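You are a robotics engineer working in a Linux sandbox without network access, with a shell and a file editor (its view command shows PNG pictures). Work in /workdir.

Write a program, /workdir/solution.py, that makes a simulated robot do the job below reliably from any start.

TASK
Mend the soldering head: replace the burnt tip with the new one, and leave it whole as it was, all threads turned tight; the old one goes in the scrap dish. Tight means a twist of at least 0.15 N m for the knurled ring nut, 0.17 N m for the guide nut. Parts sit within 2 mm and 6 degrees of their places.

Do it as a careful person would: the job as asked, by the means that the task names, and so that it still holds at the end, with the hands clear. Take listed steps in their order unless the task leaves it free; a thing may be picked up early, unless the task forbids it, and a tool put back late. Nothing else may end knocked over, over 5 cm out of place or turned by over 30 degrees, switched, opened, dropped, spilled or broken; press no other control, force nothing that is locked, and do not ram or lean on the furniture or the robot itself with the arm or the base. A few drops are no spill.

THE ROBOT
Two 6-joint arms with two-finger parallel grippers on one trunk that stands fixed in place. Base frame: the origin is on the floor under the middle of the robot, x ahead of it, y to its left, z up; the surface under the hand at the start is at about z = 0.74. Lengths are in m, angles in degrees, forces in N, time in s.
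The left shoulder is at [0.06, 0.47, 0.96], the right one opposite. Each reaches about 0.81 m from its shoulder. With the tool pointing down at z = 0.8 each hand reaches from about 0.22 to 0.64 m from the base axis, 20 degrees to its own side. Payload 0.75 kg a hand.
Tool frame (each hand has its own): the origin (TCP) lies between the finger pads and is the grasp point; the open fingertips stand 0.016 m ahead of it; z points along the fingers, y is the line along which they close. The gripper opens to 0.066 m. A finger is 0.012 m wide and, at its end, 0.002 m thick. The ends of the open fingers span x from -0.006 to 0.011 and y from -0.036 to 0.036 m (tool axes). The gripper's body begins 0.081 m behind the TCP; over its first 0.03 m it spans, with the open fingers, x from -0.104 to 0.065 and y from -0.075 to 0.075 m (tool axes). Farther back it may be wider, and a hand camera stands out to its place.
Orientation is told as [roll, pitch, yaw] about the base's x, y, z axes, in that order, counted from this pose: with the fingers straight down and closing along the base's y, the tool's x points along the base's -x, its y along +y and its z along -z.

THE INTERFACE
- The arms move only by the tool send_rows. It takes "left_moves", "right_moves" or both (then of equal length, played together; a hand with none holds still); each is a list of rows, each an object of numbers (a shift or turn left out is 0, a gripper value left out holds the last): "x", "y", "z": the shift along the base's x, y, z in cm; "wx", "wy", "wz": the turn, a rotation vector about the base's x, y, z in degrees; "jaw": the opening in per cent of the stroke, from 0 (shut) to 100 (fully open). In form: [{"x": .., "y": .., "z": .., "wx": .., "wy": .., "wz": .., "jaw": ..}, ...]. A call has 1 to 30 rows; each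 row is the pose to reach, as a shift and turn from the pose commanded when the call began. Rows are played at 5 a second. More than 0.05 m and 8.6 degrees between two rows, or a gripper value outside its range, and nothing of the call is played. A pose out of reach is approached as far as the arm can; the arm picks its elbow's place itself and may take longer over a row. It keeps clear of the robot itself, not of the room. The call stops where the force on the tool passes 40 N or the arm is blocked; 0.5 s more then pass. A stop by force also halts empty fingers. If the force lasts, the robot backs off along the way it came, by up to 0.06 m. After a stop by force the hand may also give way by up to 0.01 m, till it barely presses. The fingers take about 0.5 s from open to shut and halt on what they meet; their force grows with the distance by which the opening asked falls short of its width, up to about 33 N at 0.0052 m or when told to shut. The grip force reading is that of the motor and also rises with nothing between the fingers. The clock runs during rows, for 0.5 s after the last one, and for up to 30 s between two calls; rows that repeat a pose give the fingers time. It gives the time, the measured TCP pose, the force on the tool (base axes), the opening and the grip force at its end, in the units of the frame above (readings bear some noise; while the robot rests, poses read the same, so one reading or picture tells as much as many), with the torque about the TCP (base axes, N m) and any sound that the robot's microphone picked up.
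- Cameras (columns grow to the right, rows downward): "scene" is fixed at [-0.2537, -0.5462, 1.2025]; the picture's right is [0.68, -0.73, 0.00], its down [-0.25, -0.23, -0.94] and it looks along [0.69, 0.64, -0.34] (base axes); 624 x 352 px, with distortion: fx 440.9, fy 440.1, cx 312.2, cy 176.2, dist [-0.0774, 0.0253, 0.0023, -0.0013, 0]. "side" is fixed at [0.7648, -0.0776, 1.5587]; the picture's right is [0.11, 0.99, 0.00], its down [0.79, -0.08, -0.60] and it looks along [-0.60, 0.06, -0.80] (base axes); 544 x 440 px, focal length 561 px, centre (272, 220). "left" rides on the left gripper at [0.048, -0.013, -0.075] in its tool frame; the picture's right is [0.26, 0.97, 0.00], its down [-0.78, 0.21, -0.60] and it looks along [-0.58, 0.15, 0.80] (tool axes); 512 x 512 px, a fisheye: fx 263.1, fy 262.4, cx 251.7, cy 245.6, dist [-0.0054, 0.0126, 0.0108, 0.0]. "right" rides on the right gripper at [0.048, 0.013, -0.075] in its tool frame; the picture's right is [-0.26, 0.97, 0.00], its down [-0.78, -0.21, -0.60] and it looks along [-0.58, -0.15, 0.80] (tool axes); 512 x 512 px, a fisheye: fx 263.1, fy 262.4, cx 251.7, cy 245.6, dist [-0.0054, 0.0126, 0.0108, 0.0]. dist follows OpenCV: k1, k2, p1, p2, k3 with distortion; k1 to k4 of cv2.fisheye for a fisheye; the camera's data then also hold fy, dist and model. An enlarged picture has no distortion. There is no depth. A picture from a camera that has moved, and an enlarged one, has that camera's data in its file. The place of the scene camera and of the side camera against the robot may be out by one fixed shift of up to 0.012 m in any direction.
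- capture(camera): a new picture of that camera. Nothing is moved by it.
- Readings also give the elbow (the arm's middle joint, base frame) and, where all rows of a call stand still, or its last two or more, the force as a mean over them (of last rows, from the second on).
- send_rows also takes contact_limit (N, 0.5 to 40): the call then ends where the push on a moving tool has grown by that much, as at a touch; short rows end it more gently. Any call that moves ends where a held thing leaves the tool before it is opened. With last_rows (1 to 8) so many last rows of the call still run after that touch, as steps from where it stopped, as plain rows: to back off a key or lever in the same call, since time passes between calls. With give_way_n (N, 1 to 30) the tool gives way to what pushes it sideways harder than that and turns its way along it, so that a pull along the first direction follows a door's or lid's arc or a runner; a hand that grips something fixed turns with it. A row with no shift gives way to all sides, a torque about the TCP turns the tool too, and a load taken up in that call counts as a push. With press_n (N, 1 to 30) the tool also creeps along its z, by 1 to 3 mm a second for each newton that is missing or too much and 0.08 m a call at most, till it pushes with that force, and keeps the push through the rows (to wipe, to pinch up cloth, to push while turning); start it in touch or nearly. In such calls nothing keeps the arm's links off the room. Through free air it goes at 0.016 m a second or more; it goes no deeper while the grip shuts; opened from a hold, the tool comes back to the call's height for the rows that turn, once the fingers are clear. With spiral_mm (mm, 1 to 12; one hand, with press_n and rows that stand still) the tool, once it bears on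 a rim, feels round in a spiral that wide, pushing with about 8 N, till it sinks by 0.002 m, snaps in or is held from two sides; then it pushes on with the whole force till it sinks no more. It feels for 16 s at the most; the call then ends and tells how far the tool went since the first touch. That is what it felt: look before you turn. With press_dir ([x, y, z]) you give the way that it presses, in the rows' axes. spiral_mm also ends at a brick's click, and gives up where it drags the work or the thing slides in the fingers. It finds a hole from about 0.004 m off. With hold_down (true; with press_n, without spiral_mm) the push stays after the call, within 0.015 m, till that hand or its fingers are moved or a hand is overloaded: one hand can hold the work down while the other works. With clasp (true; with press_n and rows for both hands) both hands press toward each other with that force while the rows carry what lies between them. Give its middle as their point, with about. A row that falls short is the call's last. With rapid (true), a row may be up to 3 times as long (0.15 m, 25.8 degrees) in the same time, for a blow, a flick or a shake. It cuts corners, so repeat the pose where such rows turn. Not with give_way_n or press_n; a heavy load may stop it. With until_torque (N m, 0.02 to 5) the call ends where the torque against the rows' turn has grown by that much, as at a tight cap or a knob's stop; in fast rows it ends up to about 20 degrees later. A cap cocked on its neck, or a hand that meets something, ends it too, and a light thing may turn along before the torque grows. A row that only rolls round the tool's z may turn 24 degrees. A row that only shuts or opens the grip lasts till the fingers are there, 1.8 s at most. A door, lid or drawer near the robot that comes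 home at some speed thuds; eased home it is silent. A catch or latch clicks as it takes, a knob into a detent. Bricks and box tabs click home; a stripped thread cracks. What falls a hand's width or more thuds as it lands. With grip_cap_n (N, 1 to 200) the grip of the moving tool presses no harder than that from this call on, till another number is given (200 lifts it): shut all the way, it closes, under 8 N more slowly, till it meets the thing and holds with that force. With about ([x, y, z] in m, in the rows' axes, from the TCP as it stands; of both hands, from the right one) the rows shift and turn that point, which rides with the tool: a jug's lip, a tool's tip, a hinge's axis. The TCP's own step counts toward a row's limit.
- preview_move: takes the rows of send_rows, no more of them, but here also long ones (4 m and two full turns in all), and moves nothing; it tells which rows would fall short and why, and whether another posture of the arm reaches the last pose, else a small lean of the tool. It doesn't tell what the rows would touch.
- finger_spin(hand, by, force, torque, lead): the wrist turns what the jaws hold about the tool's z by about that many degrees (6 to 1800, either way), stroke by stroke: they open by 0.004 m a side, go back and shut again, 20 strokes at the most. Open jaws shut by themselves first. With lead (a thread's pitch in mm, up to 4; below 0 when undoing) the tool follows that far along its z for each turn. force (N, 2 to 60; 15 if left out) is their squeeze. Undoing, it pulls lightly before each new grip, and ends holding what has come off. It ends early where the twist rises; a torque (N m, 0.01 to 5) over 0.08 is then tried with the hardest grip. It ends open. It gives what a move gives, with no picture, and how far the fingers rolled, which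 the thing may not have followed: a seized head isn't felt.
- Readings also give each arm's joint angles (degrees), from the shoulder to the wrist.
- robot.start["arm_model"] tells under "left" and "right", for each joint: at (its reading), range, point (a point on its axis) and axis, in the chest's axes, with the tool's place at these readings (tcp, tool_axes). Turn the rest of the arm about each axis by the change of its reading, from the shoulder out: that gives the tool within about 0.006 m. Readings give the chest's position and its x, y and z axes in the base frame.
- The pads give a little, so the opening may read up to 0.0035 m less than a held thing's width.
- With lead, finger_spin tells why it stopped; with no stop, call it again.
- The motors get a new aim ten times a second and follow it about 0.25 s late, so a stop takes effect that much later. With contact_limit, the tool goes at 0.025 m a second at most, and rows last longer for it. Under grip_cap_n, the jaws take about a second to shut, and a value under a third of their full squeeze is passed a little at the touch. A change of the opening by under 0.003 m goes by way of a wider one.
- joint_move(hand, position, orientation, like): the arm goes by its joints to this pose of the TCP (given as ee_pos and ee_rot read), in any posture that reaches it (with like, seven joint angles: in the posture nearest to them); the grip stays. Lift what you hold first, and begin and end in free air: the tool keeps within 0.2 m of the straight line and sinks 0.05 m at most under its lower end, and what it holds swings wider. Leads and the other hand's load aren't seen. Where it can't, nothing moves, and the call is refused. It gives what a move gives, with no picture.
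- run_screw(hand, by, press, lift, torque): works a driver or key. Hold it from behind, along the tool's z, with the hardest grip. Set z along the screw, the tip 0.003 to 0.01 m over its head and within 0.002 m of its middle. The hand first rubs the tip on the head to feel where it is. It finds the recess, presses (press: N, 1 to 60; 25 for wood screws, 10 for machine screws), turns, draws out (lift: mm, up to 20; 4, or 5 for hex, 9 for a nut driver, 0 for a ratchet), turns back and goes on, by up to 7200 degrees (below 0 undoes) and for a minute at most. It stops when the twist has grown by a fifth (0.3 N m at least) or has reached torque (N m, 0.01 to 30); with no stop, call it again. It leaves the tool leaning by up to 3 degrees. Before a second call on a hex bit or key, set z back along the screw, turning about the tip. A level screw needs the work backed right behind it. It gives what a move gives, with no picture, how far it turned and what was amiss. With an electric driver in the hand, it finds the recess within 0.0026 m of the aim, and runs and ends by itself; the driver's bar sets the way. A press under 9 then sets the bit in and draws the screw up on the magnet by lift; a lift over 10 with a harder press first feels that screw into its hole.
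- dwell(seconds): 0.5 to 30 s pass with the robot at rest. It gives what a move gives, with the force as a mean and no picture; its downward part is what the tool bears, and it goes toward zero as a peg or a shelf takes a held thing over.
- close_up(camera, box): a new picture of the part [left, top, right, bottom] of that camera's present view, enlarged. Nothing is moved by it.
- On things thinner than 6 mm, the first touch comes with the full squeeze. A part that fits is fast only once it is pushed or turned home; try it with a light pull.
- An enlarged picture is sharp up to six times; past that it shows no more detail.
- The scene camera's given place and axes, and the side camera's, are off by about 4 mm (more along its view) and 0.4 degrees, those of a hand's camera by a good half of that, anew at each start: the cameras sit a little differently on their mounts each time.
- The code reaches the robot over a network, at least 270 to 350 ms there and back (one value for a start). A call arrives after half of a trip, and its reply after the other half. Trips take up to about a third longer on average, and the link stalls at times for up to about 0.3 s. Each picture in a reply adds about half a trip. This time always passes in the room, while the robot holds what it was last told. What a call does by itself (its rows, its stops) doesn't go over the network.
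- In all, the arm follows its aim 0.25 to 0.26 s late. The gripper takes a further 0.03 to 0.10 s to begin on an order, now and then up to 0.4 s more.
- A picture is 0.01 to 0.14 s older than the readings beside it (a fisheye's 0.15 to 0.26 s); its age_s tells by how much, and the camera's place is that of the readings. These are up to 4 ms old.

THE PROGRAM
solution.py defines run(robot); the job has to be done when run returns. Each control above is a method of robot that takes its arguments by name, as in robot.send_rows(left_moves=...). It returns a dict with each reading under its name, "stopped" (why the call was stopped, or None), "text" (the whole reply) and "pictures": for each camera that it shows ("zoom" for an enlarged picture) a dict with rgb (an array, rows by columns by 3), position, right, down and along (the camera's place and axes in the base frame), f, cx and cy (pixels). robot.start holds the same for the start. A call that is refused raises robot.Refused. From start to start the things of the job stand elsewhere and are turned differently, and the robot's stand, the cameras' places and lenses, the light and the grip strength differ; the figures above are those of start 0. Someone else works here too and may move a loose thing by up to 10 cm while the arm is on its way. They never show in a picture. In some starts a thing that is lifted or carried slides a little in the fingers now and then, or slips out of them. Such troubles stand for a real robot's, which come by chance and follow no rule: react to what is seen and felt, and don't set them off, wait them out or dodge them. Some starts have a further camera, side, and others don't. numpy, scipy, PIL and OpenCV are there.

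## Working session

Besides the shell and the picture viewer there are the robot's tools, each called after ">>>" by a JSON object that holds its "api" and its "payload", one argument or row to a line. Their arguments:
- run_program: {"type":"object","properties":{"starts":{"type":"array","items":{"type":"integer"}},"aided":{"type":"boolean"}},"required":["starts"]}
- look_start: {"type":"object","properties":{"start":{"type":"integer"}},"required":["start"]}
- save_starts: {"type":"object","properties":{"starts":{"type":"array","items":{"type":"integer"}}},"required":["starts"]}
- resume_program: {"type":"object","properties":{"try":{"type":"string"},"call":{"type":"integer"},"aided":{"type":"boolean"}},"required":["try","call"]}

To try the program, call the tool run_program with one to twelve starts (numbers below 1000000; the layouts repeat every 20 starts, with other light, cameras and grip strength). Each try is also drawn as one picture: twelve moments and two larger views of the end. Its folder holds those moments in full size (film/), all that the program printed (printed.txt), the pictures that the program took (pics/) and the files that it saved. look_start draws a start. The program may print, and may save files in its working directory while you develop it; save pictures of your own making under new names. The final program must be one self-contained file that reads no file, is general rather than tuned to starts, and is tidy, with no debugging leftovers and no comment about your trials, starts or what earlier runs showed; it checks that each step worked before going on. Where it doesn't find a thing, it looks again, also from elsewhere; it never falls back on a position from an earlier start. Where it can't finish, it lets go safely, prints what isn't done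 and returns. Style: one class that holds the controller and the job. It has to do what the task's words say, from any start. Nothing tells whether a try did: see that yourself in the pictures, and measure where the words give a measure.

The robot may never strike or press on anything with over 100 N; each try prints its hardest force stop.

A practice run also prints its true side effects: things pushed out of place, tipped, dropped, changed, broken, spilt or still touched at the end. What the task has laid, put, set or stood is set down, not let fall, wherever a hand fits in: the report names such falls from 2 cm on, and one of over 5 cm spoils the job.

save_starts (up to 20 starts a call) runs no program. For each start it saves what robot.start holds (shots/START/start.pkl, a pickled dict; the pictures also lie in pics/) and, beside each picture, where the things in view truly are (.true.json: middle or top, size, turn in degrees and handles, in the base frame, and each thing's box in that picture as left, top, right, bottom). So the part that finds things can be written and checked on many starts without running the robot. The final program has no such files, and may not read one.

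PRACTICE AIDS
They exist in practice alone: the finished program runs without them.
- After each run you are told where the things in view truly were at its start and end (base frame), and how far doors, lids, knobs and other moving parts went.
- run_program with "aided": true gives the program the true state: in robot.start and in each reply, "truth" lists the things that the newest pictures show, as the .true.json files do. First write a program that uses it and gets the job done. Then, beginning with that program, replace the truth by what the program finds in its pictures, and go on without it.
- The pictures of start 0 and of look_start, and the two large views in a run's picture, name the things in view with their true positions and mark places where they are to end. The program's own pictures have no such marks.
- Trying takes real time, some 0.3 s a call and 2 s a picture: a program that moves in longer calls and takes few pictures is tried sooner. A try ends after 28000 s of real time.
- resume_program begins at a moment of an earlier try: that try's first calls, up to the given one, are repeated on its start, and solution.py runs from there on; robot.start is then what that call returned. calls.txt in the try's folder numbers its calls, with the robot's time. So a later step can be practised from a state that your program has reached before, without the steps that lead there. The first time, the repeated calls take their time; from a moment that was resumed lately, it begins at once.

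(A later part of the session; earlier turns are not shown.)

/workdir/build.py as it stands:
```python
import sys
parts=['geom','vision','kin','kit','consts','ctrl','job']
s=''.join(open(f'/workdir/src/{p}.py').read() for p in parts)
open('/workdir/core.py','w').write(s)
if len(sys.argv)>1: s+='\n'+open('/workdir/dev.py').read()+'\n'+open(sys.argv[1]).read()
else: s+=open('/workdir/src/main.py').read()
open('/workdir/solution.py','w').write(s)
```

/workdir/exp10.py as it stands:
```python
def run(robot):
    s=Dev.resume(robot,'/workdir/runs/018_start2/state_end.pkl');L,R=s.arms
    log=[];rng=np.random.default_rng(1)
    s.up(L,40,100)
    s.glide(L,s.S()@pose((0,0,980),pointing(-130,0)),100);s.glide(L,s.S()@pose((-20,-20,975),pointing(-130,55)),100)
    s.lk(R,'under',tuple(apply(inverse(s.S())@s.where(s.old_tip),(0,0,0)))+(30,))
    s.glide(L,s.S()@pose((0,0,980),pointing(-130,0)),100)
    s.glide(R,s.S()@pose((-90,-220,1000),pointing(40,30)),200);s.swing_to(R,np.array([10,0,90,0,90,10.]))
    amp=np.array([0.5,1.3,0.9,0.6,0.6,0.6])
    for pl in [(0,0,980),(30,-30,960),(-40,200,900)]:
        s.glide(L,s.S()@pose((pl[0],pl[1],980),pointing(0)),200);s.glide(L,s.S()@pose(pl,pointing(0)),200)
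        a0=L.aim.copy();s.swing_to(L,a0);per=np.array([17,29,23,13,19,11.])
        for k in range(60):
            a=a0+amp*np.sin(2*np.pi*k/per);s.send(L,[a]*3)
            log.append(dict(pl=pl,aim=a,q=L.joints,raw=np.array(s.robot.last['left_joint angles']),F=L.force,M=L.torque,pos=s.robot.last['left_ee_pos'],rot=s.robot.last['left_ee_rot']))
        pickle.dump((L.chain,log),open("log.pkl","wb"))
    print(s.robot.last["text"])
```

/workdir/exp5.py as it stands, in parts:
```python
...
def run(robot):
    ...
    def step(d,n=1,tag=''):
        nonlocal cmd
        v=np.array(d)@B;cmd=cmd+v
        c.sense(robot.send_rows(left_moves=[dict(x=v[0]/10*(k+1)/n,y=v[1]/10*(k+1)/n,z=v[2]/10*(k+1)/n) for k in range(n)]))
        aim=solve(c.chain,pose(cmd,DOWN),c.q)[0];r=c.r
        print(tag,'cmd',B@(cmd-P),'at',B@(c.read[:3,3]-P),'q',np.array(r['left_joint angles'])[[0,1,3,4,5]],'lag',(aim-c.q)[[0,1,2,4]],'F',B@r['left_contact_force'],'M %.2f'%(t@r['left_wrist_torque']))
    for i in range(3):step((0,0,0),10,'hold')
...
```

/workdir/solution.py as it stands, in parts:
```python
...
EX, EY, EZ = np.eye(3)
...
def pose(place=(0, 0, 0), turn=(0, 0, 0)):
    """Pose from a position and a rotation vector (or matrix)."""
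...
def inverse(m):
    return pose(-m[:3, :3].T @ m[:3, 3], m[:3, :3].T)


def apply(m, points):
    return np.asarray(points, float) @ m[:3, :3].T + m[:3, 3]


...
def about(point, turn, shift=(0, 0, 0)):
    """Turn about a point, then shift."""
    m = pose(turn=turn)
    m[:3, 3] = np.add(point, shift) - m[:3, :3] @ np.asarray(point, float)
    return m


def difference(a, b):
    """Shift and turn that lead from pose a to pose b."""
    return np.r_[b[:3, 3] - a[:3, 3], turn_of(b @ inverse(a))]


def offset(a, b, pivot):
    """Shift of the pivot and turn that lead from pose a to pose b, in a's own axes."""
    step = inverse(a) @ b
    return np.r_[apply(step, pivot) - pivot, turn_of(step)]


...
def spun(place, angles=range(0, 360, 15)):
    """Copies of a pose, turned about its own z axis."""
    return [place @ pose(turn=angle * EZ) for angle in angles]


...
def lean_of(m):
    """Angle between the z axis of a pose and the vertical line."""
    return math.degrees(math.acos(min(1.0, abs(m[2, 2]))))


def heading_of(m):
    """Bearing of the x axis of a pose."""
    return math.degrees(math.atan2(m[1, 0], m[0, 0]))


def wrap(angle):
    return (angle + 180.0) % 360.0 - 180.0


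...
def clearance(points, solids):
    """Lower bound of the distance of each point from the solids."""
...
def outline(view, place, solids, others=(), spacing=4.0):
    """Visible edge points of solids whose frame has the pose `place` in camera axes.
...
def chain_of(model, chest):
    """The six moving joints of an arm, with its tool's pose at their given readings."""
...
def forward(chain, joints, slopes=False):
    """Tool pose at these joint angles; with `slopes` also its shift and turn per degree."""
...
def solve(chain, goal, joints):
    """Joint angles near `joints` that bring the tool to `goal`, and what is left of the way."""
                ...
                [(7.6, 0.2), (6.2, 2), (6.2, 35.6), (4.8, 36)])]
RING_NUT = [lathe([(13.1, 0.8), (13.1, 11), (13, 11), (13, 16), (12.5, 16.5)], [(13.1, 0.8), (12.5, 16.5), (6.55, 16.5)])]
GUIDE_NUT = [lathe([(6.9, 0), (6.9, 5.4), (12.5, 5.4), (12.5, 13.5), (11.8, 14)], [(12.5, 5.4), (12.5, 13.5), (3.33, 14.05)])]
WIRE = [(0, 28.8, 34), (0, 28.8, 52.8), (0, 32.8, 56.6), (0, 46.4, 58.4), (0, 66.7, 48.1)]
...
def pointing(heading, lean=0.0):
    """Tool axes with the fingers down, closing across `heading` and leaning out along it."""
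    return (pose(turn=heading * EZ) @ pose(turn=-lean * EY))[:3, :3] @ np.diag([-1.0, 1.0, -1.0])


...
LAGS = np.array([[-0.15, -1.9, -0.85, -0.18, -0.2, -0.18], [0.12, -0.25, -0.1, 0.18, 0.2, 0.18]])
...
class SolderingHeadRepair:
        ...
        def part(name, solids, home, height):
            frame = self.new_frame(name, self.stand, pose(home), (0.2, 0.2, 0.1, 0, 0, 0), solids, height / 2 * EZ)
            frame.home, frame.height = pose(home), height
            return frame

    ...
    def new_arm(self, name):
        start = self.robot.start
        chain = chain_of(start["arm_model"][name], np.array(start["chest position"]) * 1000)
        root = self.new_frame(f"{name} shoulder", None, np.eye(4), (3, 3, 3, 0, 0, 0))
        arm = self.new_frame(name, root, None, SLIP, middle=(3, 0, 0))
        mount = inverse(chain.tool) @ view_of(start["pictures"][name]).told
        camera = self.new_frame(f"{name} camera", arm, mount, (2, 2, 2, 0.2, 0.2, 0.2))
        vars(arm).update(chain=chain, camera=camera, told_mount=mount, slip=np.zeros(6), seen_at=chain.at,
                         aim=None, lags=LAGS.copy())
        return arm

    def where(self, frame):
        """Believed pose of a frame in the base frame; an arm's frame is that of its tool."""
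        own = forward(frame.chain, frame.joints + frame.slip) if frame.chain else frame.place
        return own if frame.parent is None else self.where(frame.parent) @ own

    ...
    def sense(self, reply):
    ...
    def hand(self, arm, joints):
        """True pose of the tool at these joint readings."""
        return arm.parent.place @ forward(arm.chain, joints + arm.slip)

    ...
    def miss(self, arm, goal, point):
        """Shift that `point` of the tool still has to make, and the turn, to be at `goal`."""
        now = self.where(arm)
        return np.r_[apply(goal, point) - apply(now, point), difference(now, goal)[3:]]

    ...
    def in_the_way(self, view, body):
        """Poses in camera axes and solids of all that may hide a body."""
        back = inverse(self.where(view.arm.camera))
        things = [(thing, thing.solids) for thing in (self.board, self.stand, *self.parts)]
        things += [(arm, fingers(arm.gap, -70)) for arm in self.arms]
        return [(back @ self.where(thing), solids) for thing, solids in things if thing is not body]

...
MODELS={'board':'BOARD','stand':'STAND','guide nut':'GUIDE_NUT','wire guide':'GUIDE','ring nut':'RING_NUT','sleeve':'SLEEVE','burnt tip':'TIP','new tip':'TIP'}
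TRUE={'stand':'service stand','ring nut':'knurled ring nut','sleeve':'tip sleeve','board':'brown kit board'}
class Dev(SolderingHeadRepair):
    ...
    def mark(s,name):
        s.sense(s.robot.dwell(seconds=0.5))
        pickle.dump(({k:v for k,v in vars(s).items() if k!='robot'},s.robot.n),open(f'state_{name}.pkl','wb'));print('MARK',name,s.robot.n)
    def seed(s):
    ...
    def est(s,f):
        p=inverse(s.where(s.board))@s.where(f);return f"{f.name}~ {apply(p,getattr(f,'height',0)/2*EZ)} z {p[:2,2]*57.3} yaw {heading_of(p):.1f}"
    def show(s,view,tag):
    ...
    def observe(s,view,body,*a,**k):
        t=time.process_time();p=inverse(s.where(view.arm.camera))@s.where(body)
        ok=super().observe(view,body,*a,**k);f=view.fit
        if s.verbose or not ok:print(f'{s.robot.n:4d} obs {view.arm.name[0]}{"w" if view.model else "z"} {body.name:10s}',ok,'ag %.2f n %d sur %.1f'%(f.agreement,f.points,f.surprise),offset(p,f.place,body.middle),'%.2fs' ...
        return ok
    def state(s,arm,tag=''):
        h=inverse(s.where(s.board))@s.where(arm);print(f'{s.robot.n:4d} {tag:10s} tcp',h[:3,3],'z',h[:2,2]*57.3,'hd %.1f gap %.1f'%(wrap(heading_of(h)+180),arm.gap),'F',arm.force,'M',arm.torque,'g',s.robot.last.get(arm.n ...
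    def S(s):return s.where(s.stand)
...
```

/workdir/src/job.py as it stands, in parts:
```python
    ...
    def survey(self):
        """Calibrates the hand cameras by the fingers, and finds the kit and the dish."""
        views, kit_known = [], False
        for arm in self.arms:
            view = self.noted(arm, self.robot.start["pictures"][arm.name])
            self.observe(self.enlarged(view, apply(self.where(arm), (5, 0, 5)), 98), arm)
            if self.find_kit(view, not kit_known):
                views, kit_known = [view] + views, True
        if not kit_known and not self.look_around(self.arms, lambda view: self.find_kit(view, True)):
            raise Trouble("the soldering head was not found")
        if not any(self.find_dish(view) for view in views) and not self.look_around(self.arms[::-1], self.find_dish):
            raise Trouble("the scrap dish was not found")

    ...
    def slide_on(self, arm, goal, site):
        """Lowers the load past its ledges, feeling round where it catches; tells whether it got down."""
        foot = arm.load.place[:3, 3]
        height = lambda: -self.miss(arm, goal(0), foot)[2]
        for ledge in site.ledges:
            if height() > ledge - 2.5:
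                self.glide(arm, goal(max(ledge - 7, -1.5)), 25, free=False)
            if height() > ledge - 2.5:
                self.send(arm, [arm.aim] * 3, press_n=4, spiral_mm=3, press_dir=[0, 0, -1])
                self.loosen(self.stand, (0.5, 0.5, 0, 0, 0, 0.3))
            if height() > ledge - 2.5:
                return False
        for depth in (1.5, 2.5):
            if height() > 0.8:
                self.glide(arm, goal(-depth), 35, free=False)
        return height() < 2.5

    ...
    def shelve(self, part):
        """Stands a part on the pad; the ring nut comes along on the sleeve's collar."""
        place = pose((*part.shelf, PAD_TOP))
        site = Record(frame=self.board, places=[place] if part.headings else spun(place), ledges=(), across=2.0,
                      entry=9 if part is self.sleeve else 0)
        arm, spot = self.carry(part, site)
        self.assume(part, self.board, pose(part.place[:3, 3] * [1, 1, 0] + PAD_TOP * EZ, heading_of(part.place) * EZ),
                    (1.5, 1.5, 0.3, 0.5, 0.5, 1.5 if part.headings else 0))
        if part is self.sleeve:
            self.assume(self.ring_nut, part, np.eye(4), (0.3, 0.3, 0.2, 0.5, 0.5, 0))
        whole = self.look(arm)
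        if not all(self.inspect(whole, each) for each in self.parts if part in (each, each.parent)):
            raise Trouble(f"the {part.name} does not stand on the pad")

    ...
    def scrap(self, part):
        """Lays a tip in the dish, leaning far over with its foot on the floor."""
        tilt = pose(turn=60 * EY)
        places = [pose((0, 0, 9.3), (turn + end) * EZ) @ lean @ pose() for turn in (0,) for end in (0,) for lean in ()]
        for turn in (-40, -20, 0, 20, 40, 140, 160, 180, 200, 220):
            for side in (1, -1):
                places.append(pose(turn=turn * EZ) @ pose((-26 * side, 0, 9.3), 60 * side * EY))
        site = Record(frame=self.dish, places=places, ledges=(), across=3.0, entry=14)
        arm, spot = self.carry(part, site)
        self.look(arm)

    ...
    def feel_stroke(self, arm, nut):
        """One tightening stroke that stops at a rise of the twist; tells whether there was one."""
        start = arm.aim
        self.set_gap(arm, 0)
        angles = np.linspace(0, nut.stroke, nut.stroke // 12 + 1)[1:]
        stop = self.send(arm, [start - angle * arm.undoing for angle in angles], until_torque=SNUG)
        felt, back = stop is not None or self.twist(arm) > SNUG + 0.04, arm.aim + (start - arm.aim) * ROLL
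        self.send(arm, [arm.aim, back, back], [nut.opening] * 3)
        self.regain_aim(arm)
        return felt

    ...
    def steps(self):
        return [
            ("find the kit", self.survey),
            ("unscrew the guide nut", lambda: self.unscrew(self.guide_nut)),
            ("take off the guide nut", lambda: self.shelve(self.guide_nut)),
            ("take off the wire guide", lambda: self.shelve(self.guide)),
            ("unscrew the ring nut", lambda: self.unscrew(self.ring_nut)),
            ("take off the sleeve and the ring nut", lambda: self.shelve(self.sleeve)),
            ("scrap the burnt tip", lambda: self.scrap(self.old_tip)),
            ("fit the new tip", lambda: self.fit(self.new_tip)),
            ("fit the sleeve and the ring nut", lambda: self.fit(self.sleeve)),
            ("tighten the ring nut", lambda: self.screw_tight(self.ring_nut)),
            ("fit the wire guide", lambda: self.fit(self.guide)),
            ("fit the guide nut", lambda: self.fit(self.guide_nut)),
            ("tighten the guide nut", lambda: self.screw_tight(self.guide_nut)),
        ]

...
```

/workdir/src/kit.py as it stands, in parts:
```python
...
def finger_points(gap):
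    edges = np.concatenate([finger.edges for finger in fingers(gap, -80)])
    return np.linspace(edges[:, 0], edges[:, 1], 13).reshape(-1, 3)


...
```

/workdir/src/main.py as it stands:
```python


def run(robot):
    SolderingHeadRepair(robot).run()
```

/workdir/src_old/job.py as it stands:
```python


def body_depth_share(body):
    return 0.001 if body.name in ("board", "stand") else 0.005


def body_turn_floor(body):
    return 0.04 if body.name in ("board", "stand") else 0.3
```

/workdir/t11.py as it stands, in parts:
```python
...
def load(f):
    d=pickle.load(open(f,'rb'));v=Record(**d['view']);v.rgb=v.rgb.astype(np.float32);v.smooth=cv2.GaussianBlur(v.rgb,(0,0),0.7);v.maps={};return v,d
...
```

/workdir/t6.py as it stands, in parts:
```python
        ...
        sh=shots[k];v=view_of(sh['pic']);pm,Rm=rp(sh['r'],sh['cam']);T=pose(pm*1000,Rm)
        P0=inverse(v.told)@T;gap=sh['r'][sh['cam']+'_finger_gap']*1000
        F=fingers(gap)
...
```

```bash
cd /workdir && df -h . | tail -1 && cp dev.py dev_old.py && python - <<'E'
s=open('src/job.py').read()
a=s.index("        tilt = pose(turn=60 * EY)")
b=s.index("        site = Record(frame=self.dish")
s=s[:a]+'''        places = [pose(turn=turn * EZ) @ pose((-26, 0, 9.3), 60 * EY)
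                  for end in (0, 180) for turn in range(end - 30, end + 31, 15)]
        places = [place for lying in places for place in spun(lying, range(0, 360, 90))]
'''+s[b:]
open('src/job.py','w').write(s)
E
cat > dev.py <<'E'
import pickle,os,time,glob,traceback
np.set_printoptions(linewidth=200,suppress=True,precision=2)
COLS=[(0,255,0),(0,0,255),(255,0,255),(0,255,255),(255,255,0),(0,128,255),(255,255,255)]
def draw(view,items,scale=1):
    im=cv2.resize(np.clip(view.rgb,0,255).astype(np.uint8)[:,:,::-1],None,fx=scale,fy=scale,interpolation=cv2.INTER_CUBIC)
    for (place,solids,others),col in zip(items,COLS*5):
        e=outline(view,place,solids,others,7)
        for u in e.pixels: cv2.circle(im,tuple(int(x) for x in np.rint(((u+0.5)*scale-0.5)*16)),9,col,-1,cv2.LINE_AA,4)
    return im
LOG=open('log.txt','w',buffering=1)
def log(*a):print(*a,file=LOG)
class Spy:
    def __init__(s,robot,n=0): s.r=robot;s.n=n;s.start=robot.start;s.Refused=robot.Refused;s.truth={};s.last=robot.start;s.note(robot.start)
    def note(s,r):
        for t in r.get('truth') or []:
            if 'centre' in t:s.truth[t['name']]=dict(t,n=s.n)
    def __getattr__(s,k):
        f=getattr(s.r,k)
        def g(**a):
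            s.n+=1;r=f(**a);s.note(r)
            if 't' in r:s.last=r
            if r.get('stopped'):log('  STOP',s.n,k,r['stopped'])
            if 'spiral_mm' in a:log('  SPIRAL',s.n,r['text'][:400].replace('\n',' | '))
            for l in r['text'].split('\n'):
                if 'sound' in l.lower() or 'heard' in l.lower():log('  SOUND',s.n,l)
            return r
        return g
MODELS={'board':'BOARD','stand':'STAND','guide nut':'GUIDE_NUT','wire guide':'GUIDE','ring nut':'RING_NUT','sleeve':'SLEEVE','burnt tip':'TIP','new tip':'TIP','scrap dish':'DISH'}
TRUE={'stand':'service stand','ring nut':'knurled ring nut','sleeve':'tip sleeve','board':'brown kit board'}
class Dev(SolderingHeadRepair):
    pictures=True;stop_at=99
    def __init__(s,robot):
        super().__init__(Spy(robot));s.shown=None
    @classmethod
    def resume(cls,robot,path):
        s=cls.__new__(cls);d,n=pickle.load(open(path,'rb'));vars(s).update(d);s.robot=Spy(robot,n);s.shown=None
        fresh=None
        for f in s.frames:
            if f.name in MODELS:f.solids=globals()[MODELS[f.name]]
        return s
    def mark(s,name):
        s.flush();s.sense(s.robot.dwell(seconds=0.5))
        pickle.dump(({k:v for k,v in vars(s).items() if k not in('robot','shown')},s.robot.n),open(f'state_{name}.pkl','wb'));log('MARK',name,s.robot.n,'t',s.robot.last['t'],'wall',time.strftime('%X'))
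    def attempt(s,name,step):
        k=[n for n,_ in s.steps()].index(name)
        if k>=s.stop_at:return False
        if k:s.mark(k)
        log('=====',k,name)
        def logged():
            try:step()
            except Exception as e:
                log('!!!!! TROUBLE',s.robot.n,repr(e),[f'{f.name}:{f.lineno}' for f in traceback.extract_tb(e.__traceback__)][1:]);raise
        ok=super().attempt(name,logged);s.flush();return ok
    def tr(s,f):
        t=s.robot.truth.get(TRUE.get(f.name,f.name));b=s.robot.truth.get('brown kit board')
        if t is None or b is None:return ''
        o=np.array(b['centre'])*[1000,1000,0]+[0,20,0]
        return f"TRUE[{t['n']}] {np.array(t['centre'])*1000-o} yaw {t['yaw']} tilt {t['tilt']}"
    def est(s,f):
        p=inverse(s.where(s.board))@s.where(f);return f"{apply(p,getattr(f,'height',0)/2*EZ)} z {p[:2,2]*57.3} yaw {heading_of(p):.1f}"
    def flush(s):
        if s.shown and s.pictures:
            view,n,th,poses,tag=s.shown
            cv2.imwrite(f'd{n:04d}_{tag}.jpg',draw(view,[(p,so,[t for t in th if t[0] is not p]) for p,so in th]),[1,88])
            pickle.dump(dict(view={k:(cv2.imencode('.png',v.astype(np.uint8))[1] if k=='rgb' else v) for k,v in vars(view).items() if k not in('arm','maps','smooth','fit')},poses=poses,gaps={a.name:a.gap for a in s.arms},arm=view.arm.name,truth=dict(s.robot.truth)),open(f'v{n:04d}.pkl','wb'))
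        s.shown=None
    def keep(s,view,tag):
        if s.shown and s.shown[0] is not view:s.flush()
        b=inverse(s.where(view.arm.camera))
        s.shown=(view,view.n,s.in_the_way(view,None),{f.name:b@s.where(f) for f in s.frames},tag)
    def noted(s,arm,picture):
        v=super().noted(arm,picture);v.n=s.robot.n if s.robot.n else 9000+s.arms.index(arm);s.keep(v,arm.name[0]+('w' if v.model else 'z'));return v
    def observe(s,view,body,*a,**k):
        t=time.process_time();p=inverse(s.where(view.arm.camera))@s.where(body)
        ok=super().observe(view,body,*a,**k);f=view.fit
        log(f'{s.robot.n:4d} obs {view.arm.name[0]}{"w" if view.model else "z"} {body.name:10s}','ok ' if ok else 'NO ','ag %.2f n %d sur %.1f'%(f.agreement,f.points,f.surprise),offset(p,f.place,body.middle),'%.1fs'%(time.process_time()-t),*((s.est(body),s.tr(body)) if not body.large and not body.chain else ()))
        s.keep(view,view.arm.name[0]+('w' if view.model else 'z'));return ok
    def state(s,arm,tag=''):
        h=inverse(s.where(s.board))@s.where(arm);log(f'{s.robot.n:4d} {tag:8s} {arm.name[0]} tcp',h[:3,3],'z',h[:2,2]*57.3,'hd %.1f gap %.1f'%(wrap(heading_of(h)+180),arm.gap),'F',arm.force,'M',arm.torque,'q',np.round(arm.joints))
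    def settle(s,arm,goal,across,point=(0,0,10),height=1.6):
        n=s.robot.n;m=s.miss(arm,goal,point);super().settle(arm,goal,across,point,height);log(f'{s.robot.n:4d} settle {across} calls {s.robot.n-n}',m,'->',s.miss(arm,goal,point))
    def glide(s,arm,goal,speed=100.0,gap=None,free=True):
        super().glide(arm,goal,speed,gap,free)
        if not free:s.state(arm,'glide');log('        miss',s.miss(arm,goal,(0,0,10))[:3])
    def sweep(s,arm,*a,**k):super().sweep(arm,*a,**k);s.state(arm,'sweep')
    def set_gap(s,arm,gap):super().set_gap(arm,gap);s.state(arm,'gap')
    def twist(s,arm):
        t=super().twist(arm);log(f'{s.robot.n:4d} twist %.3f roll %.1f aim %.1f'%(t,arm.joints[5],arm.aim[5]));return t
    def plan_carry(s,part,site,*a,**k):
        t=time.process_time();r=super().plan_carry(part,site,*a,**k);log('PLAN',part.name,r[0].name,'lean %.0f'%lean_of(r[1]),'%.1fs'%(time.process_time()-t));return r
    def plan_turning(s,nut,way):
        r=super().plan_turning(nut,way);log('PLAN turn',nut.name,r[0].name,'lean %.1f hd %.0f'%(lean_of(r[1]),heading_of(r[1])));return r
E
cat > full.py <<'E'
def run(robot):
    s=Dev(robot);s.run();s.flush()
E
cat > mock.py <<'E'
import sys,pickle,json,time,os
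os.system('python build.py full.py')
os.makedirs('/tmp/mock',exist_ok=True);src=open('solution.py').read();os.chdir('/tmp/mock')
exec(src)
def truth(k):
    t={}
    for c in ('left','right','scene'):
        for x in json.load(open(f'/workdir/shots/{k}/pics/000_{c}.true.json'))['things']:
            if 'centre' in x:t[x['name']]=x
    return t
class Mock:
    class Refused(Exception):pass
    def __init__(s,k):
        s.start=pickle.load(open(f'/workdir/shots/{k}/start.pkl','rb'));s.t=0;s.q={};s.ch={};s.gap={};s.M={};s.turn=0;s.worst=(99,None)
        for n in('left','right'):
            s.ch[n]=chain_of(s.start['arm_model'][n],np.array(s.start['chest position'])*1000);s.q[n]=s.ch[n].at.copy();s.gap[n]=66;s.M[n]=0
    def reply(s,stop=None):
        r=dict(t=s.t,text='',stopped=stop)
        for n in s.q:
            q=s.q[n]-LAGS.mean(0);p=forward(s.ch[n],q);j=np.zeros(7);j[s.ch[n].moving]=q
            r.update({n+'_ee_pos':p[:3,3]/1000,n+'_ee_rot':Rotation.from_matrix(p[:3,:3]@pointing(0)).as_euler('xyz',degrees=True),n+'_joint angles':j,n+'_finger_gap':s.gap[n]/1000,n+'_contact_force':np.zeros(3),n+'_wrist_torque':-s.M[n]*p[:3,2]})
        return r
    def send_rows(s,left_moves=None,right_moves=None,**o):
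        n='left' if left_moves else 'right';rows=left_moves or right_moves;assert 1<=len(rows)<=30
        p=forward(s.ch[n],s.q[n]);last=p;J=s.job;arm=J.arms[n=='right']
        for r in rows:
            g=about(p[:3,3],[r['wx'],r['wy'],r['wz']],[r['x']*10,r['y']*10,r['z']*10])@p
            d=difference(last,g);pure=np.linalg.norm(d[:3])<0.5
            assert np.linalg.norm(d[:3])<=50 and np.linalg.norm(d[3:])<=(24 if pure else 8.6),d
            last=g;q,m=solve(s.ch[n],g,s.q[n]);s.t+=0.2
            if m>0.5:print('   short',s.job.robot.n,m)
            dq=q[5]-s.q[n][5];s.q[n]=q
            if 'jaw' in r:
                w=J.where(arm)[:3,3];near=min([p_ for p_ in J.parts if p_ is not J.old_tip or J.now!='x'],key=lambda p_:np.linalg.norm(apply(J.where(p_),p_.hold)-apply(J.hand(arm,q-LAGS.mean(0)),(3,0,8))))
                s.gap[n]=max(r['jaw']*.66,(arm.load or near).width)
            if s.gap[n]<24.5 and 'tighten' in J.now:
                s.turn+=abs(dq);s.M[n]=max(0,(s.turn-2160)*0.01)
                if 'until_torque' in o and s.M[n]>0.1:s.turn=2170;return s.reply('twist')
            else:s.M[n]=0
            J.check(arm,q-LAGS.mean(0),s.gap[n])
        s.t+=0.8;return s.reply()
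    def joint_move(s,hand,position,orientation,like):
        s.q[hand]=np.array(like)[s.ch[hand].moving];s.t+=2;return s.reply()
    def dwell(s,seconds):return s.reply()
class M(Dev):
    pictures=False;now=''
    def mark(s,n):pass
    def attempt(s,name,step):
        s.now=name;s.robot.r.turn=0;s.least=(99,'');s.maxq=np.zeros(6);n=s.robot.n;s.plans=[];t=time.process_time();ok=super().attempt(name,step)
        if VERB or s.least[0]<2.5 or 'tip' in name:print(f'  {name:38s} calls {s.robot.n-n:3d} clear %.1f %s'%s.least,s.plans,np.round(s.maxq),'%.0fs'%(time.process_time()-t))
        return ok
    def plan_carry(s,*a,**k):
        r=super().plan_carry(*a,**k);s.plans.append((r[0].name,round(lean_of(r[1]))));return r
    def plan_turning(s,*a):
        r=super().plan_turning(*a);s.plans.append((r[0].name,round(lean_of(r[1]))));return r
    def check(s,arm,q,gap):
        h=s.hand(arm,q);s.maxq=np.maximum(s.maxq,np.abs(q))
        pts=apply(h,np.r_[finger_points(gap),GRIPPER_BODY])
        for th in (s.board,s.stand,s.dish,*s.parts):
            if th is arm.load or (arm.load and th.parent is arm.load) or (th in s.parts and gap<th.width+3 and np.linalg.norm(apply(s.where(th),th.hold)-apply(h,(3,0,8)))<6):continue
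            c=clearance(apply(inverse(s.where(th)),pts),th.solids).min()
            if c<s.least[0]:s.least=(c,th.name+f'@{s.robot.n}')
        c=clearance(apply(inverse(s.where(s.board)),pts),SURROUNDINGS).min()
        if c<s.least[0]:s.least=(c,f'room@{s.robot.n}')
    def survey(s):
        t=s.T;s.board.place=pose(np.array(t['burnt tip']['centre'])*[1000,1000,0]);d=t['scrap dish']
        s.dish.place=inverse(s.board.place)@pose(np.array(d['centre'])*1000-[0,0,10],d['yaw']*EZ)
    def look(s,arm):s.robot.n+=1;return None
    def inspect(s,w,p):s.robot.n+=1;return True
    def observe(s,*a,**k):return True
VERB=len(sys.argv)>2
for k in eval(sys.argv[1]):
    r=Mock(k);s=M(r);r.job=s;s.T=truth(k);print('L',k,s.T['burnt tip']['centre'][:2],s.T['scrap dish']['centre'],s.T['scrap dish']['yaw']);s.run();print('  calls',s.robot.n,'t',round(r.t))
E
OMP_NUM_THREADS=1 timeout 500 python mock.py "[2]" v
```

```text
/dev/vda        252G  2.5G   79G   3% /
L 2 [0.35, 0.09] [0.33, -0.123, 0.758] 86.0
  find the kit                           calls   0 clear 99.0  [] [0. 0. 0. 0. 0. 0.] 0s
  unscrew the guide nut                  calls  32 clear 0.5 guide nut@30 [('left', 0)] [57. 42. 83.  0. 88. 68.] 2s
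  take off the guide nut                 calls  20 clear -0.9 board@48 [('left', 0)] [ 57.  42. 126.   0.  90.  68.] 0s
  take off the wire guide                calls  20 clear -0.6 board@68 [('left', 0)] [ 56.  40. 124.   0.  87.  54.] 0s
  unscrew the ring nut                   calls  30 clear 0.5 ring nut@78 [('left', 0)] [ 53.  33. 117.   0.  78.  98.] 1s
  take off the sleeve and the ring nut   calls  21 clear 0.5 burnt tip@110 [('left', 0)] [ 53.  32. 132.   0.  84.  97.] 0s
  scrap the burnt tip                    calls  22 clear 1.7 stand@132 [('right', 35)] [ 63.  40. 130.  38.  90.  95.] 1s
  fit the new tip                        calls  22 clear 1.5 stand@163 [('right', 20)] [ 63.  50. 106.  35.  76.  92.] 0s
  fit the sleeve and the ring nut        calls  25 clear 0.6 new tip@188 [('left', 0)] [ 63.  48. 132.   1.  90.  10.] 0s
  tighten the ring nut                   calls  45 clear 0.6 ring nut@199 [('left', 0)] [53. 33. 85.  0. 79. 97.] 1s
  fit the wire guide                     calls  24 clear -1.1 board@245 [('left', 0)] [ 56.  40. 118.   0.  87.  83.] 0s
  fit the guide nut                      calls  21 clear -0.5 board@268 [('left', 0)] [ 57.  42. 126.   0.  90.  34.] 0s
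  tighten the guide nut                  calls  55 clear -1.9 wire guide@288 [('left', 0)] [58. 42. 62.  1. 88. 68.] 1s
The head is whole again with its new tip.
  calls 339 t 629
```

```bash
cd /workdir && python - <<'E'
s=open('mock.py').read()
s=s.replace("s.gap[n]=66;s.M[n]=0","s.gap[n]=66;s.M[n]=0;s.m[n]=s.ch[n].at.copy()").replace("s.M={};","s.M={};s.m={};")
s=s.replace("q=s.q[n]-LAGS.mean(0);p=","q=s.m[n]=np.clip(s.m[n],s.q[n]-LAGS[1],s.q[n]-LAGS[0]);p=")
s=s.replace("s.q[n]=q\n","s.q[n]=q;s.m[n]=np.clip(s.m[n],q-LAGS[1],q-LAGS[0])\n").replace("q-LAGS.mean(0)","s.m[n]")
open('mock.py','w').write(s)
E
(OMP_NUM_THREADS=1 timeout 550 python mock.py "range(0,10)" > /tmp/m1.txt 2>&1 &) ; sleep 3; OMP_NUM_THREADS=1 timeout 550 python mock.py "range(10,20)" > /tmp/m2.txt 2>&1; sleep 8; cat /tmp/m1.txt /tmp/m2.txt | grep -v "clear 0.[456] [a-z]* [a-z]*@.*left', 0" 
```

```text
L 0 [0.35, 0.04] [0.375, -0.234, 0.758] 52.0
  unscrew the guide nut                  calls  32 clear 0.6 guide nut@30 [('right', 0)] [57. 40. 77.  0. 92. 68.] 1s
  take off the sleeve and the ring nut   calls  21 clear -1.0 ring nut@105 [('left', 0)] [ 56.  40. 124.   0.  90.  94.] 0s
  scrap the burnt tip                    calls  22 clear 1.6 stand@134 [('right', 25)] [ 60.  36. 128.  75.  90.  96.] 1s
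  fit the new tip                        calls  22 clear 1.8 stand@165 [('right', 6)] [ 60.  51. 128.  66.  87.  92.] 1s
  fit the sleeve and the ring nut        calls  24 clear 0.8 new tip@189 [('left', 0)] [ 60.  50. 124.   0.  90.  10.] 0s
  fit the wire guide                     calls  23 clear 1.6 ring nut@239 [('left', 0)] [ 59.  50. 110.   0.  96.  86.] 0s
  tighten the guide nut                  calls  57 clear 0.7 guide nut@293 [('right', 0)] [60. 50. 90.  1. 91. 69.] 2s
The head is whole again with its new tip.
  calls 340 t 638
L 1 [0.4, 0.04] [0.435, -0.218, 0.758] 25.0
  unscrew the guide nut                  calls  32 clear 0.6 guide nut@30 [('right', 0)] [52. 47. 78.  0. 93. 73.] 1s
  take off the wire guide                calls  20 clear 2.3 board@71 [('left', 6)] [ 54.  53. 117.   7.  87.  60.] 0s
  take off the sleeve and the ring nut   calls  21 clear -1.1 ring nut@105 [('left', 0)] [ 52.  47. 116.   0.  98.  98.] 0s
  scrap the burnt tip                    calls  22 clear 1.6 stand@134 [('right', 35)] [ 55.  36. 114.  43.  90. 121.] 1s
  fit the new tip                        calls  22 clear 1.5 stand@165 [('right', 15)] [ 56.  49. 113.  36.  82. 119.] 1s
  fit the sleeve and the ring nut        calls  25 clear 0.8 new tip@190 [('left', 0)] [ 56.  48. 115.   1.  98.  10.] 0s
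  fit the wire guide                     calls  23 clear 1.5 ring nut@239 [('left', 6)] [ 54.  53. 104.   7.  90.  81.] 0s
  tighten the guide nut                  calls  58 clear 0.7 guide nut@296 [('right', 0)] [56. 50. 90.  1. 93. 73.] 2s
The head is whole again with its new tip.
  calls 342 t 638
L 2 [0.35, 0.09] [0.33, -0.123, 0.758] 86.0
  take off the sleeve and the ring nut   calls  21 clear -1.0 ring nut@103 [('left', 0)] [ 53.  33. 131.   0.  84.  97.] 0s
  scrap the burnt tip                    calls  22 clear 1.7 stand@132 [('right', 35)] [ 63.  39. 130.  38.  90.  94.] 1s
  fit the new tip                        calls  22 clear 1.5 stand@163 [('right', 20)] [ 63.  49. 106.  35.  76.  92.] 1s
  fit the sleeve and the ring nut        calls  24 clear 1.0 new tip@187 [('left', 0)] [ 63.  48. 131.   1.  90.  10.] 0s
  fit the wire guide                     calls  23 clear 1.6 ring nut@236 [('left', 0)] [ 56.  39. 118.   0.  87.  82.] 0s
The head is whole again with its new tip.
  calls 336 t 624
L 3 [0.35, 0.24] [0.409, -0.041, 0.758] 127.0
  unscrew the guide nut                  calls  32 clear 0.7 guide nut@30 [('left', 0)] [ 46.  19. 100.   0.  93.  79.] 2s
  take off the sleeve and the ring nut   calls  22 clear -0.8 ring nut@103 [('left', 0)] [ 38.  20. 145.   0.  74.  81.] 0s
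  scrap the burnt tip                    calls  20 clear 1.5 stand@132 [('left', 35)] [ 56.  49. 143.   3. 114.   6.] 0s
  fit the new tip                        calls  21 clear 1.6 stand@161 [('left', 0)] [ 56.  48. 111.   2.  95.   7.] 0s
  fit the sleeve and the ring nut        calls  22 clear 1.0 new tip@183 [('left', 0)] [ 38.  20. 145.   0.  74.   7.] 0s
  fit the wire guide                     calls  23 clear 1.2 ring nut@232 [('left', 0)] [ 44.  19. 132.   0.  73.  98.] 0s
  fit the guide nut                      calls  21 clear 2.1 wire guide@272 [('left', 0)] [ 46.  19. 143.   0.  74.  46.] 0s
The head is whole again with its new tip.
  calls 332 t 613
L 4 [0.4, 0.09] [0.456, -0.182, 0.758] 94.0
  take off the guide nut                 calls  20 clear 2.3 guide nut@33 [('left', 0)] [ 53.  49. 117.   0.  96.  72.] 0s
  take off the sleeve and the ring nut   calls  21 clear -1.0 ring nut@103 [('left', 0)] [ 48.  38. 123.   0.  89. 102.] 0s
  scrap the burnt tip                    calls  21 clear 1.6 stand@132 [('right', 35)] [ 58.  53. 121.  20. 107.  52.] 0s
  fit the new tip                        calls  21 clear 1.6 stand@161 [('right', 25)] [ 59.  52.  92.  19. 103.  51.] 0s
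  fit the sleeve and the ring nut        calls  24 clear 0.9 new tip@185 [('left', 0)] [ 59.  51. 122.   1.  90.  10.] 0s
  fit the wire guide                     calls  23 clear 1.6 ring nut@234 [('left', 0)] [ 52.  46. 108.   0.  94.  78.] 0s
The head is whole again with its new tip.
  calls 334 t 618
L 5 [0.4, 0.09] [0.371, -0.079, 0.758] 75.0
  take off the guide nut                 calls  20 clear 2.4 guide nut@33 [('left', 0)] [ 53.  49. 117.   0.  96.  72.] 0s
  take off the sleeve and the ring nut   calls  21 clear -1.0 ring nut@103 [('left', 0)] [ 48.  38. 122.   0.  89. 102.] 0s
  scrap the burnt tip                    calls  22 clear 1.6 stand@132 [('right', 35)] [ 58.  45. 121.  35.  90. 108.] 1s
  fit the new tip                        calls  22 clear 1.5 stand@163 [('right', 25)] [ 59.  52.  95.  32.  69. 106.] 1s
  fit the sleeve and the ring nut        calls  24 clear 1.0 new tip@187 [('left', 0)] [ 59.  51. 122.   1.  90.  10.] 0s
  fit the wire guide                     calls  23 clear 1.7 ring nut@236 [('left', 0)] [ 52.  46. 108.   0.  94.  78.] 0s
The head is whole again with its new tip.
  calls 336 t 625
L 6 [0.4, 0.19] [0.355, 0.005, 0.758] -90.0
  take off the sleeve and the ring nut   calls  21 clear -0.9 ring nut@103 [('left', 0)] [ 39.  26. 132.   0.  80.  80.] 0s
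scrap the burnt tip: no arm can carry the burnt tip
scrap the burnt tip: no arm can carry the burnt tip
scrap the burnt tip: no arm can carry the burnt tip
  scrap the burnt tip                    calls   0 clear 99.0  [] [0. 0. 0. 0. 0. 0.] 1s
Not done: scrap the burnt tip; fit the new tip; fit the sleeve and the ring nut; tighten the ring nut; fit the wire guide; fit the guide nut; tighten the guide nut
  calls 123 t 251
L 7 [0.4, 0.19] [0.434, -0.064, 0.758] 10.0
  unscrew the guide nut                  calls  32 clear 0.7 guide nut@30 [('left', 0)] [46. 31. 88.  0. 92. 79.] 2s
  take off the sleeve and the ring nut   calls  21 clear -0.9 ring nut@103 [('left', 0)] [ 40.  26. 132.   0.  80.  80.] 0s
  scrap the burnt tip                    calls  19 clear 2.6 stand@130 [('left', 0)] [ 70.  64. 131.  73.  80. 109.] 0s
  fit the new tip                        calls  21 clear 1.6 stand@159 [('left', 6)] [ 70.  61.  99.  72.  85. 106.] 0s
  fit the sleeve and the ring nut        calls  22 clear 0.9 new tip@181 [('left', 0)] [ 40.  24. 132.   1.  80.   6.] 0s
  fit the wire guide                     calls  23 clear 1.4 ring nut@230 [('left', 0)] [ 44.  30. 119.   0.  80.  99.] 0s
  fit the guide nut                      calls  21 clear 2.1 wire guide@270 [('left', 0)] [ 46.  31. 129.   0.  82.  46.] 0s
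The head is whole again with its new tip.
  calls 330 t 611
L 8 [0.35, 0.14] [0.4, -0.138, 0.758] 88.0
  unscrew the guide nut                  calls  32 clear 0.7 guide nut@30 [('left', 0)] [54. 33. 81.  0. 89. 71.] 1s
  take off the sleeve and the ring nut   calls  22 clear -0.9 ring nut@103 [('left', 0)] [ 49.  26. 138.   0.  79. 101.] 0s
  scrap the burnt tip                    calls  19 clear 1.6 stand@131 [('left', 25)] [ 61.  62. 136.   7. 112.  17.] 0s
  fit the new tip                        calls  22 clear 1.6 stand@161 [('left', 10)] [ 61.  60. 103.   1.  82.   4.] 0s
  fit the sleeve and the ring nut        calls  22 clear 0.9 new tip@183 [('left', 0)] [ 49.  24. 138.   1.  79.   4.] 0s
  fit the wire guide                     calls  23 clear 1.6 ring nut@232 [('left', 0)] [ 53.  31. 124.   0.  81.  78.] 0s
The head is whole again with its new tip.
  calls 333 t 612
L 9 [0.4, 0.09] [0.365, -0.137, 0.758] 38.0
  take off the guide nut                 calls  20 clear 2.4 guide nut@33 [('left', 0)] [ 53.  49. 117.   0.  96.  72.] 0s
  take off the sleeve and the ring nut   calls  21 clear -1.0 ring nut@103 [('left', 0)] [ 48.  38. 123.   0.  89. 102.] 0s
  scrap the burnt tip                    calls  21 clear 1.6 stand@132 [('right', 35)] [ 58.  52. 121.   9. 113.  22.] 0s
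  fit the new tip                        calls  21 clear 1.4 stand@161 [('right', 25)] [ 59.  52.  93.   9. 108.  21.] 0s
  fit the sleeve and the ring nut        calls  24 clear 0.9 new tip@185 [('left', 0)] [ 59.  51. 122.   1.  90.  10.] 0s
  fit the wire guide                     calls  23 clear 1.6 ring nut@234 [('left', 0)] [ 52.  46. 108.   0.  94.  78.] 0s
  tighten the guide nut                  calls  56 clear 0.7 guide nut@285 [('left', 0)] [53. 49. 47.  1. 95. 72.] 1s
The head is whole again with its new tip.
  calls 334 t 618
L 10 [0.35, 0.09] [0.332, -0.062, 0.758] -96.0
  take off the sleeve and the ring nut   calls  21 clear -1.0 ring nut@103 [('left', 0)] [ 53.  33. 132.   0.  84.  97.] 0s
  scrap the burnt tip                    calls  22 clear 1.7 stand@132 [('right', 35)] [ 63.  39. 130.  35.  90. 103.] 1s
  fit the new tip                        calls  22 clear 1.7 stand@163 [('right', 20)] [ 63.  49.  97.  33.  76. 102.] 0s
  fit the sleeve and the ring nut        calls  24 clear 0.9 new tip@187 [('left', 0)] [ 63.  48. 131.   1.  90.  10.] 0s
  fit the wire guide                     calls  23 clear 1.6 ring nut@236 [('left', 0)] [ 56.  39. 118.   0.  87.  82.] 0s
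The head is whole again with its new tip.
  calls 336 t 624
L 11 [0.45, 0.09] [0.405, -0.095, 0.758] -90.0
  unscrew the guide nut                  calls  32 clear 0.4 guide nut@30 [('left', 4)] [51. 56. 76.  0. 96. 76.] 2s
  take off the guide nut                 calls  20 clear 2.1 guide nut@33 [('left', 6)] [ 49.  56. 113.   1.  87.  76.] 0s
  take off the sleeve and the ring nut   calls  21 clear -1.1 ring nut@103 [('left', 0)] [ 44.  46. 112.   0.  97.  76.] 0s
  scrap the burnt tip                    calls  22 clear 1.7 stand@132 [('right', 35)] [ 54.  52. 111.  31.  90.  92.] 1s
  fit the new tip                        calls  23 clear 1.6 stand@164 [('right', 35)] [54. 52. 91. 30. 75. 90.] 1s
  fit the sleeve and the ring nut        calls  25 clear 0.9 new tip@189 [('left', 0)] [ 54.  50. 112.   4.  97.  10.] 0s
  fit the wire guide                     calls  23 clear 1.4 ring nut@238 [('left', 3)] [ 47.  53.  98.   4.  91. 104.] 1s
  tighten the guide nut                  calls  55 clear 0.6 guide nut@291 [('left', 4)] [49. 56. 37.  1. 88. 76.] 1s
The head is whole again with its new tip.
  calls 337 t 627
L 12 [0.4, 0.09] [0.355, -0.095, 0.758] -90.0
  take off the guide nut                 calls  20 clear 2.3 guide nut@33 [('left', 0)] [ 53.  49. 117.   0.  96.  72.] 0s
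  take off the sleeve and the ring nut   calls  21 clear -1.0 ring nut@103 [('left', 0)] [ 48.  38. 123.   0.  89. 102.] 0s
  scrap the burnt tip                    calls  22 clear 1.6 stand@132 [('right', 35)] [ 58.  45. 121.  34.  90.  93.] 1s
  fit the new tip                        calls  22 clear 1.4 stand@163 [('right', 25)] [59. 52. 95. 32. 70. 91.] 1s
  fit the sleeve and the ring nut        calls  24 clear 1.0 new tip@187 [('left', 0)] [ 59.  51. 122.   1.  90.  10.] 0s
  fit the wire guide                     calls  23 clear 1.7 ring nut@236 [('left', 0)] [ 52.  46. 108.   0.  94.  78.] 0s
The head is whole again with its new tip.
  calls 336 t 624
L 13 [0.4, 0.09] [0.365, -0.113, 0.758] -164.0
  take off the guide nut                 calls  20 clear 2.3 guide nut@33 [('left', 0)] [ 53.  49. 117.   0.  97.  72.] 0s
  take off the sleeve and the ring nut   calls  21 clear -1.0 ring nut@103 [('left', 0)] [ 48.  38. 122.   0.  89. 102.] 0s
  scrap the burnt tip                    calls  21 clear 1.6 stand@132 [('right', 35)] [ 58.  52. 121.  17. 107.  43.] 0s
  fit the new tip                        calls  21 clear 1.6 stand@161 [('right', 25)] [ 59.  52.  93.  16. 103.  42.] 0s
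  fit the sleeve and the ring nut        calls  24 clear 0.9 new tip@185 [('left', 0)] [ 59.  51. 122.   1.  90.  10.] 0s
  fit the wire guide                     calls  23 clear 1.7 ring nut@234 [('left', 0)] [ 52.  46. 108.   0.  94.  78.] 0s
The head is whole again with its new tip.
  calls 335 t 620
L 14 [0.4, 0.19] [0.355, 0.005, 0.758] -90.0
  unscrew the guide nut                  calls  32 clear 0.7 guide nut@30 [('left', 0)] [46. 31. 81.  0. 95. 79.] 2s
  take off the sleeve and the ring nut   calls  21 clear -0.9 ring nut@103 [('left', 0)] [ 40.  26. 132.   0.  80.  80.] 0s
scrap the burnt tip: no arm can carry the burnt tip
scrap the burnt tip: no arm can carry the burnt tip
scrap the burnt tip: no arm can carry the burnt tip
  scrap the burnt tip                    calls   0 clear 99.0  [] [0. 0. 0. 0. 0. 0.] 1s
Not done: scrap the burnt tip; fit the new tip; fit the sleeve and the ring nut; tighten the ring nut; fit the wire guide; fit the guide nut; tighten the guide nut
  calls 123 t 251
L 15 [0.4, 0.19] [0.367, 0.006, 0.758] 28.0
  take off the sleeve and the ring nut   calls  21 clear -0.9 ring nut@103 [('left', 0)] [ 39.  26. 132.   0.  80.  80.] 0s
  scrap the burnt tip                    calls  19 clear 2.6 stand@130 [('left', 0)] [ 75.  51. 131.  80.  80. 130.] 0s
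  fit the new tip                        calls  21 clear 1.6 stand@159 [('left', 6)] [ 75.  61.  99.  78.  85. 126.] 0s
  fit the sleeve and the ring nut        calls  22 clear 0.9 new tip@181 [('left', 0)] [ 39.  24. 132.   1.  80.   6.] 0s
  fit the wire guide                     calls  23 clear 1.4 ring nut@230 [('left', 0)] [ 44.  30. 118.   0.  80.  99.] 0s
  fit the guide nut                      calls  21 clear 2.1 wire guide@270 [('left', 0)] [ 46.  31. 129.   0.  82.  46.] 0s
The head is whole again with its new tip.
  calls 330 t 611
L 16 [0.35, 0.09] [0.305, -0.095, 0.758] -90.0
  take off the sleeve and the ring nut   calls  21 clear -1.0 ring nut@103 [('left', 0)] [ 53.  32. 132.   0.  84.  97.] 0s
  scrap the burnt tip                    calls  22 clear 1.7 stand@132 [('right', 35)] [ 63.  39. 130.  38.  90.  96.] 1s
  fit the new tip                        calls  22 clear 1.5 stand@163 [('right', 20)] [ 63.  49. 105.  34.  76.  94.] 0s
  fit the sleeve and the ring nut        calls  24 clear 1.0 new tip@187 [('left', 0)] [ 63.  48. 131.   1.  90.  10.] 0s
  fit the wire guide                     calls  23 clear 1.6 ring nut@236 [('left', 0)] [ 56.  39. 118.   0.  87.  82.] 0s
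The head is whole again with its new tip.
  calls 336 t 624
L 17 [0.4, 0.09] [0.402, -0.17, 0.758] 36.0
  take off the guide nut                 calls  20 clear 2.4 guide nut@33 [('left', 0)] [ 53.  49. 117.   0.  96.  72.] 0s
  take off the sleeve and the ring nut   calls  21 clear -1.0 ring nut@103 [('left', 0)] [ 48.  38. 123.   0.  89. 102.] 0s
  scrap the burnt tip                    calls  21 clear 1.6 stand@132 [('right', 35)] [ 58.  51. 121.  13. 110.  31.] 0s
  fit the new tip                        calls  21 clear 1.6 stand@161 [('right', 25)] [ 59.  52.  93.  12. 106.  30.] 0s
  fit the sleeve and the ring nut        calls  24 clear 0.9 new tip@185 [('left', 0)] [ 59.  51. 122.   1.  90.  10.] 0s
  fit the wire guide                     calls  23 clear 1.7 ring nut@234 [('left', 0)] [ 52.  46. 108.   0.  94.  78.] 0s
The head is whole again with its new tip.
  calls 334 t 619
L 18 [0.35, 0.14] [0.368, -0.134, 0.758] 68.0
  unscrew the guide nut                  calls  32 clear 0.7 guide nut@30 [('left', 0)] [54. 33. 80.  0. 98. 71.] 1s
  take off the sleeve and the ring nut   calls  22 clear -0.9 ring nut@103 [('left', 0)] [ 49.  26. 138.   0.  79. 101.] 0s
  scrap the burnt tip                    calls  19 clear 1.6 stand@131 [('left', 25)] [ 59.  59. 136.  22. 112.  38.] 0s
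  fit the new tip                        calls  21 clear 1.6 stand@160 [('left', 10)] [ 59.  59. 103.  21.  82.  35.] 0s
  fit the sleeve and the ring nut        calls  22 clear 0.9 new tip@182 [('left', 0)] [ 49.  24. 138.   1.  79.   4.] 0s
  fit the wire guide                     calls  23 clear 1.6 ring nut@231 [('left', 0)] [ 53.  31. 124.   0.  81.  78.] 0s
The head is whole again with its new tip.
  calls 331 t 610
L 19 [0.4, 0.19] [0.355, 0.005, 0.758] -90.0
  unscrew the guide nut                  calls  32 clear 0.7 guide nut@30 [('left', 0)] [46. 31. 91.  0. 91. 79.] 2s
  take off the sleeve and the ring nut   calls  21 clear -0.9 ring nut@103 [('left', 0)] [ 39.  26. 132.   0.  80.  80.] 0s
scrap the burnt tip: no arm can carry the burnt tip
scrap the burnt tip: no arm can carry the burnt tip
scrap the burnt tip: no arm can carry the burnt tip
  scrap the burnt tip                    calls   0 clear 99.0  [] [0. 0. 0. 0. 0. 0.] 1s
Not done: scrap the burnt tip; fit the new tip; fit the sleeve and the ring nut; tighten the ring nut; fit the wire guide; fit the guide nut; tighten the guide nut
  calls 123 t 251
```

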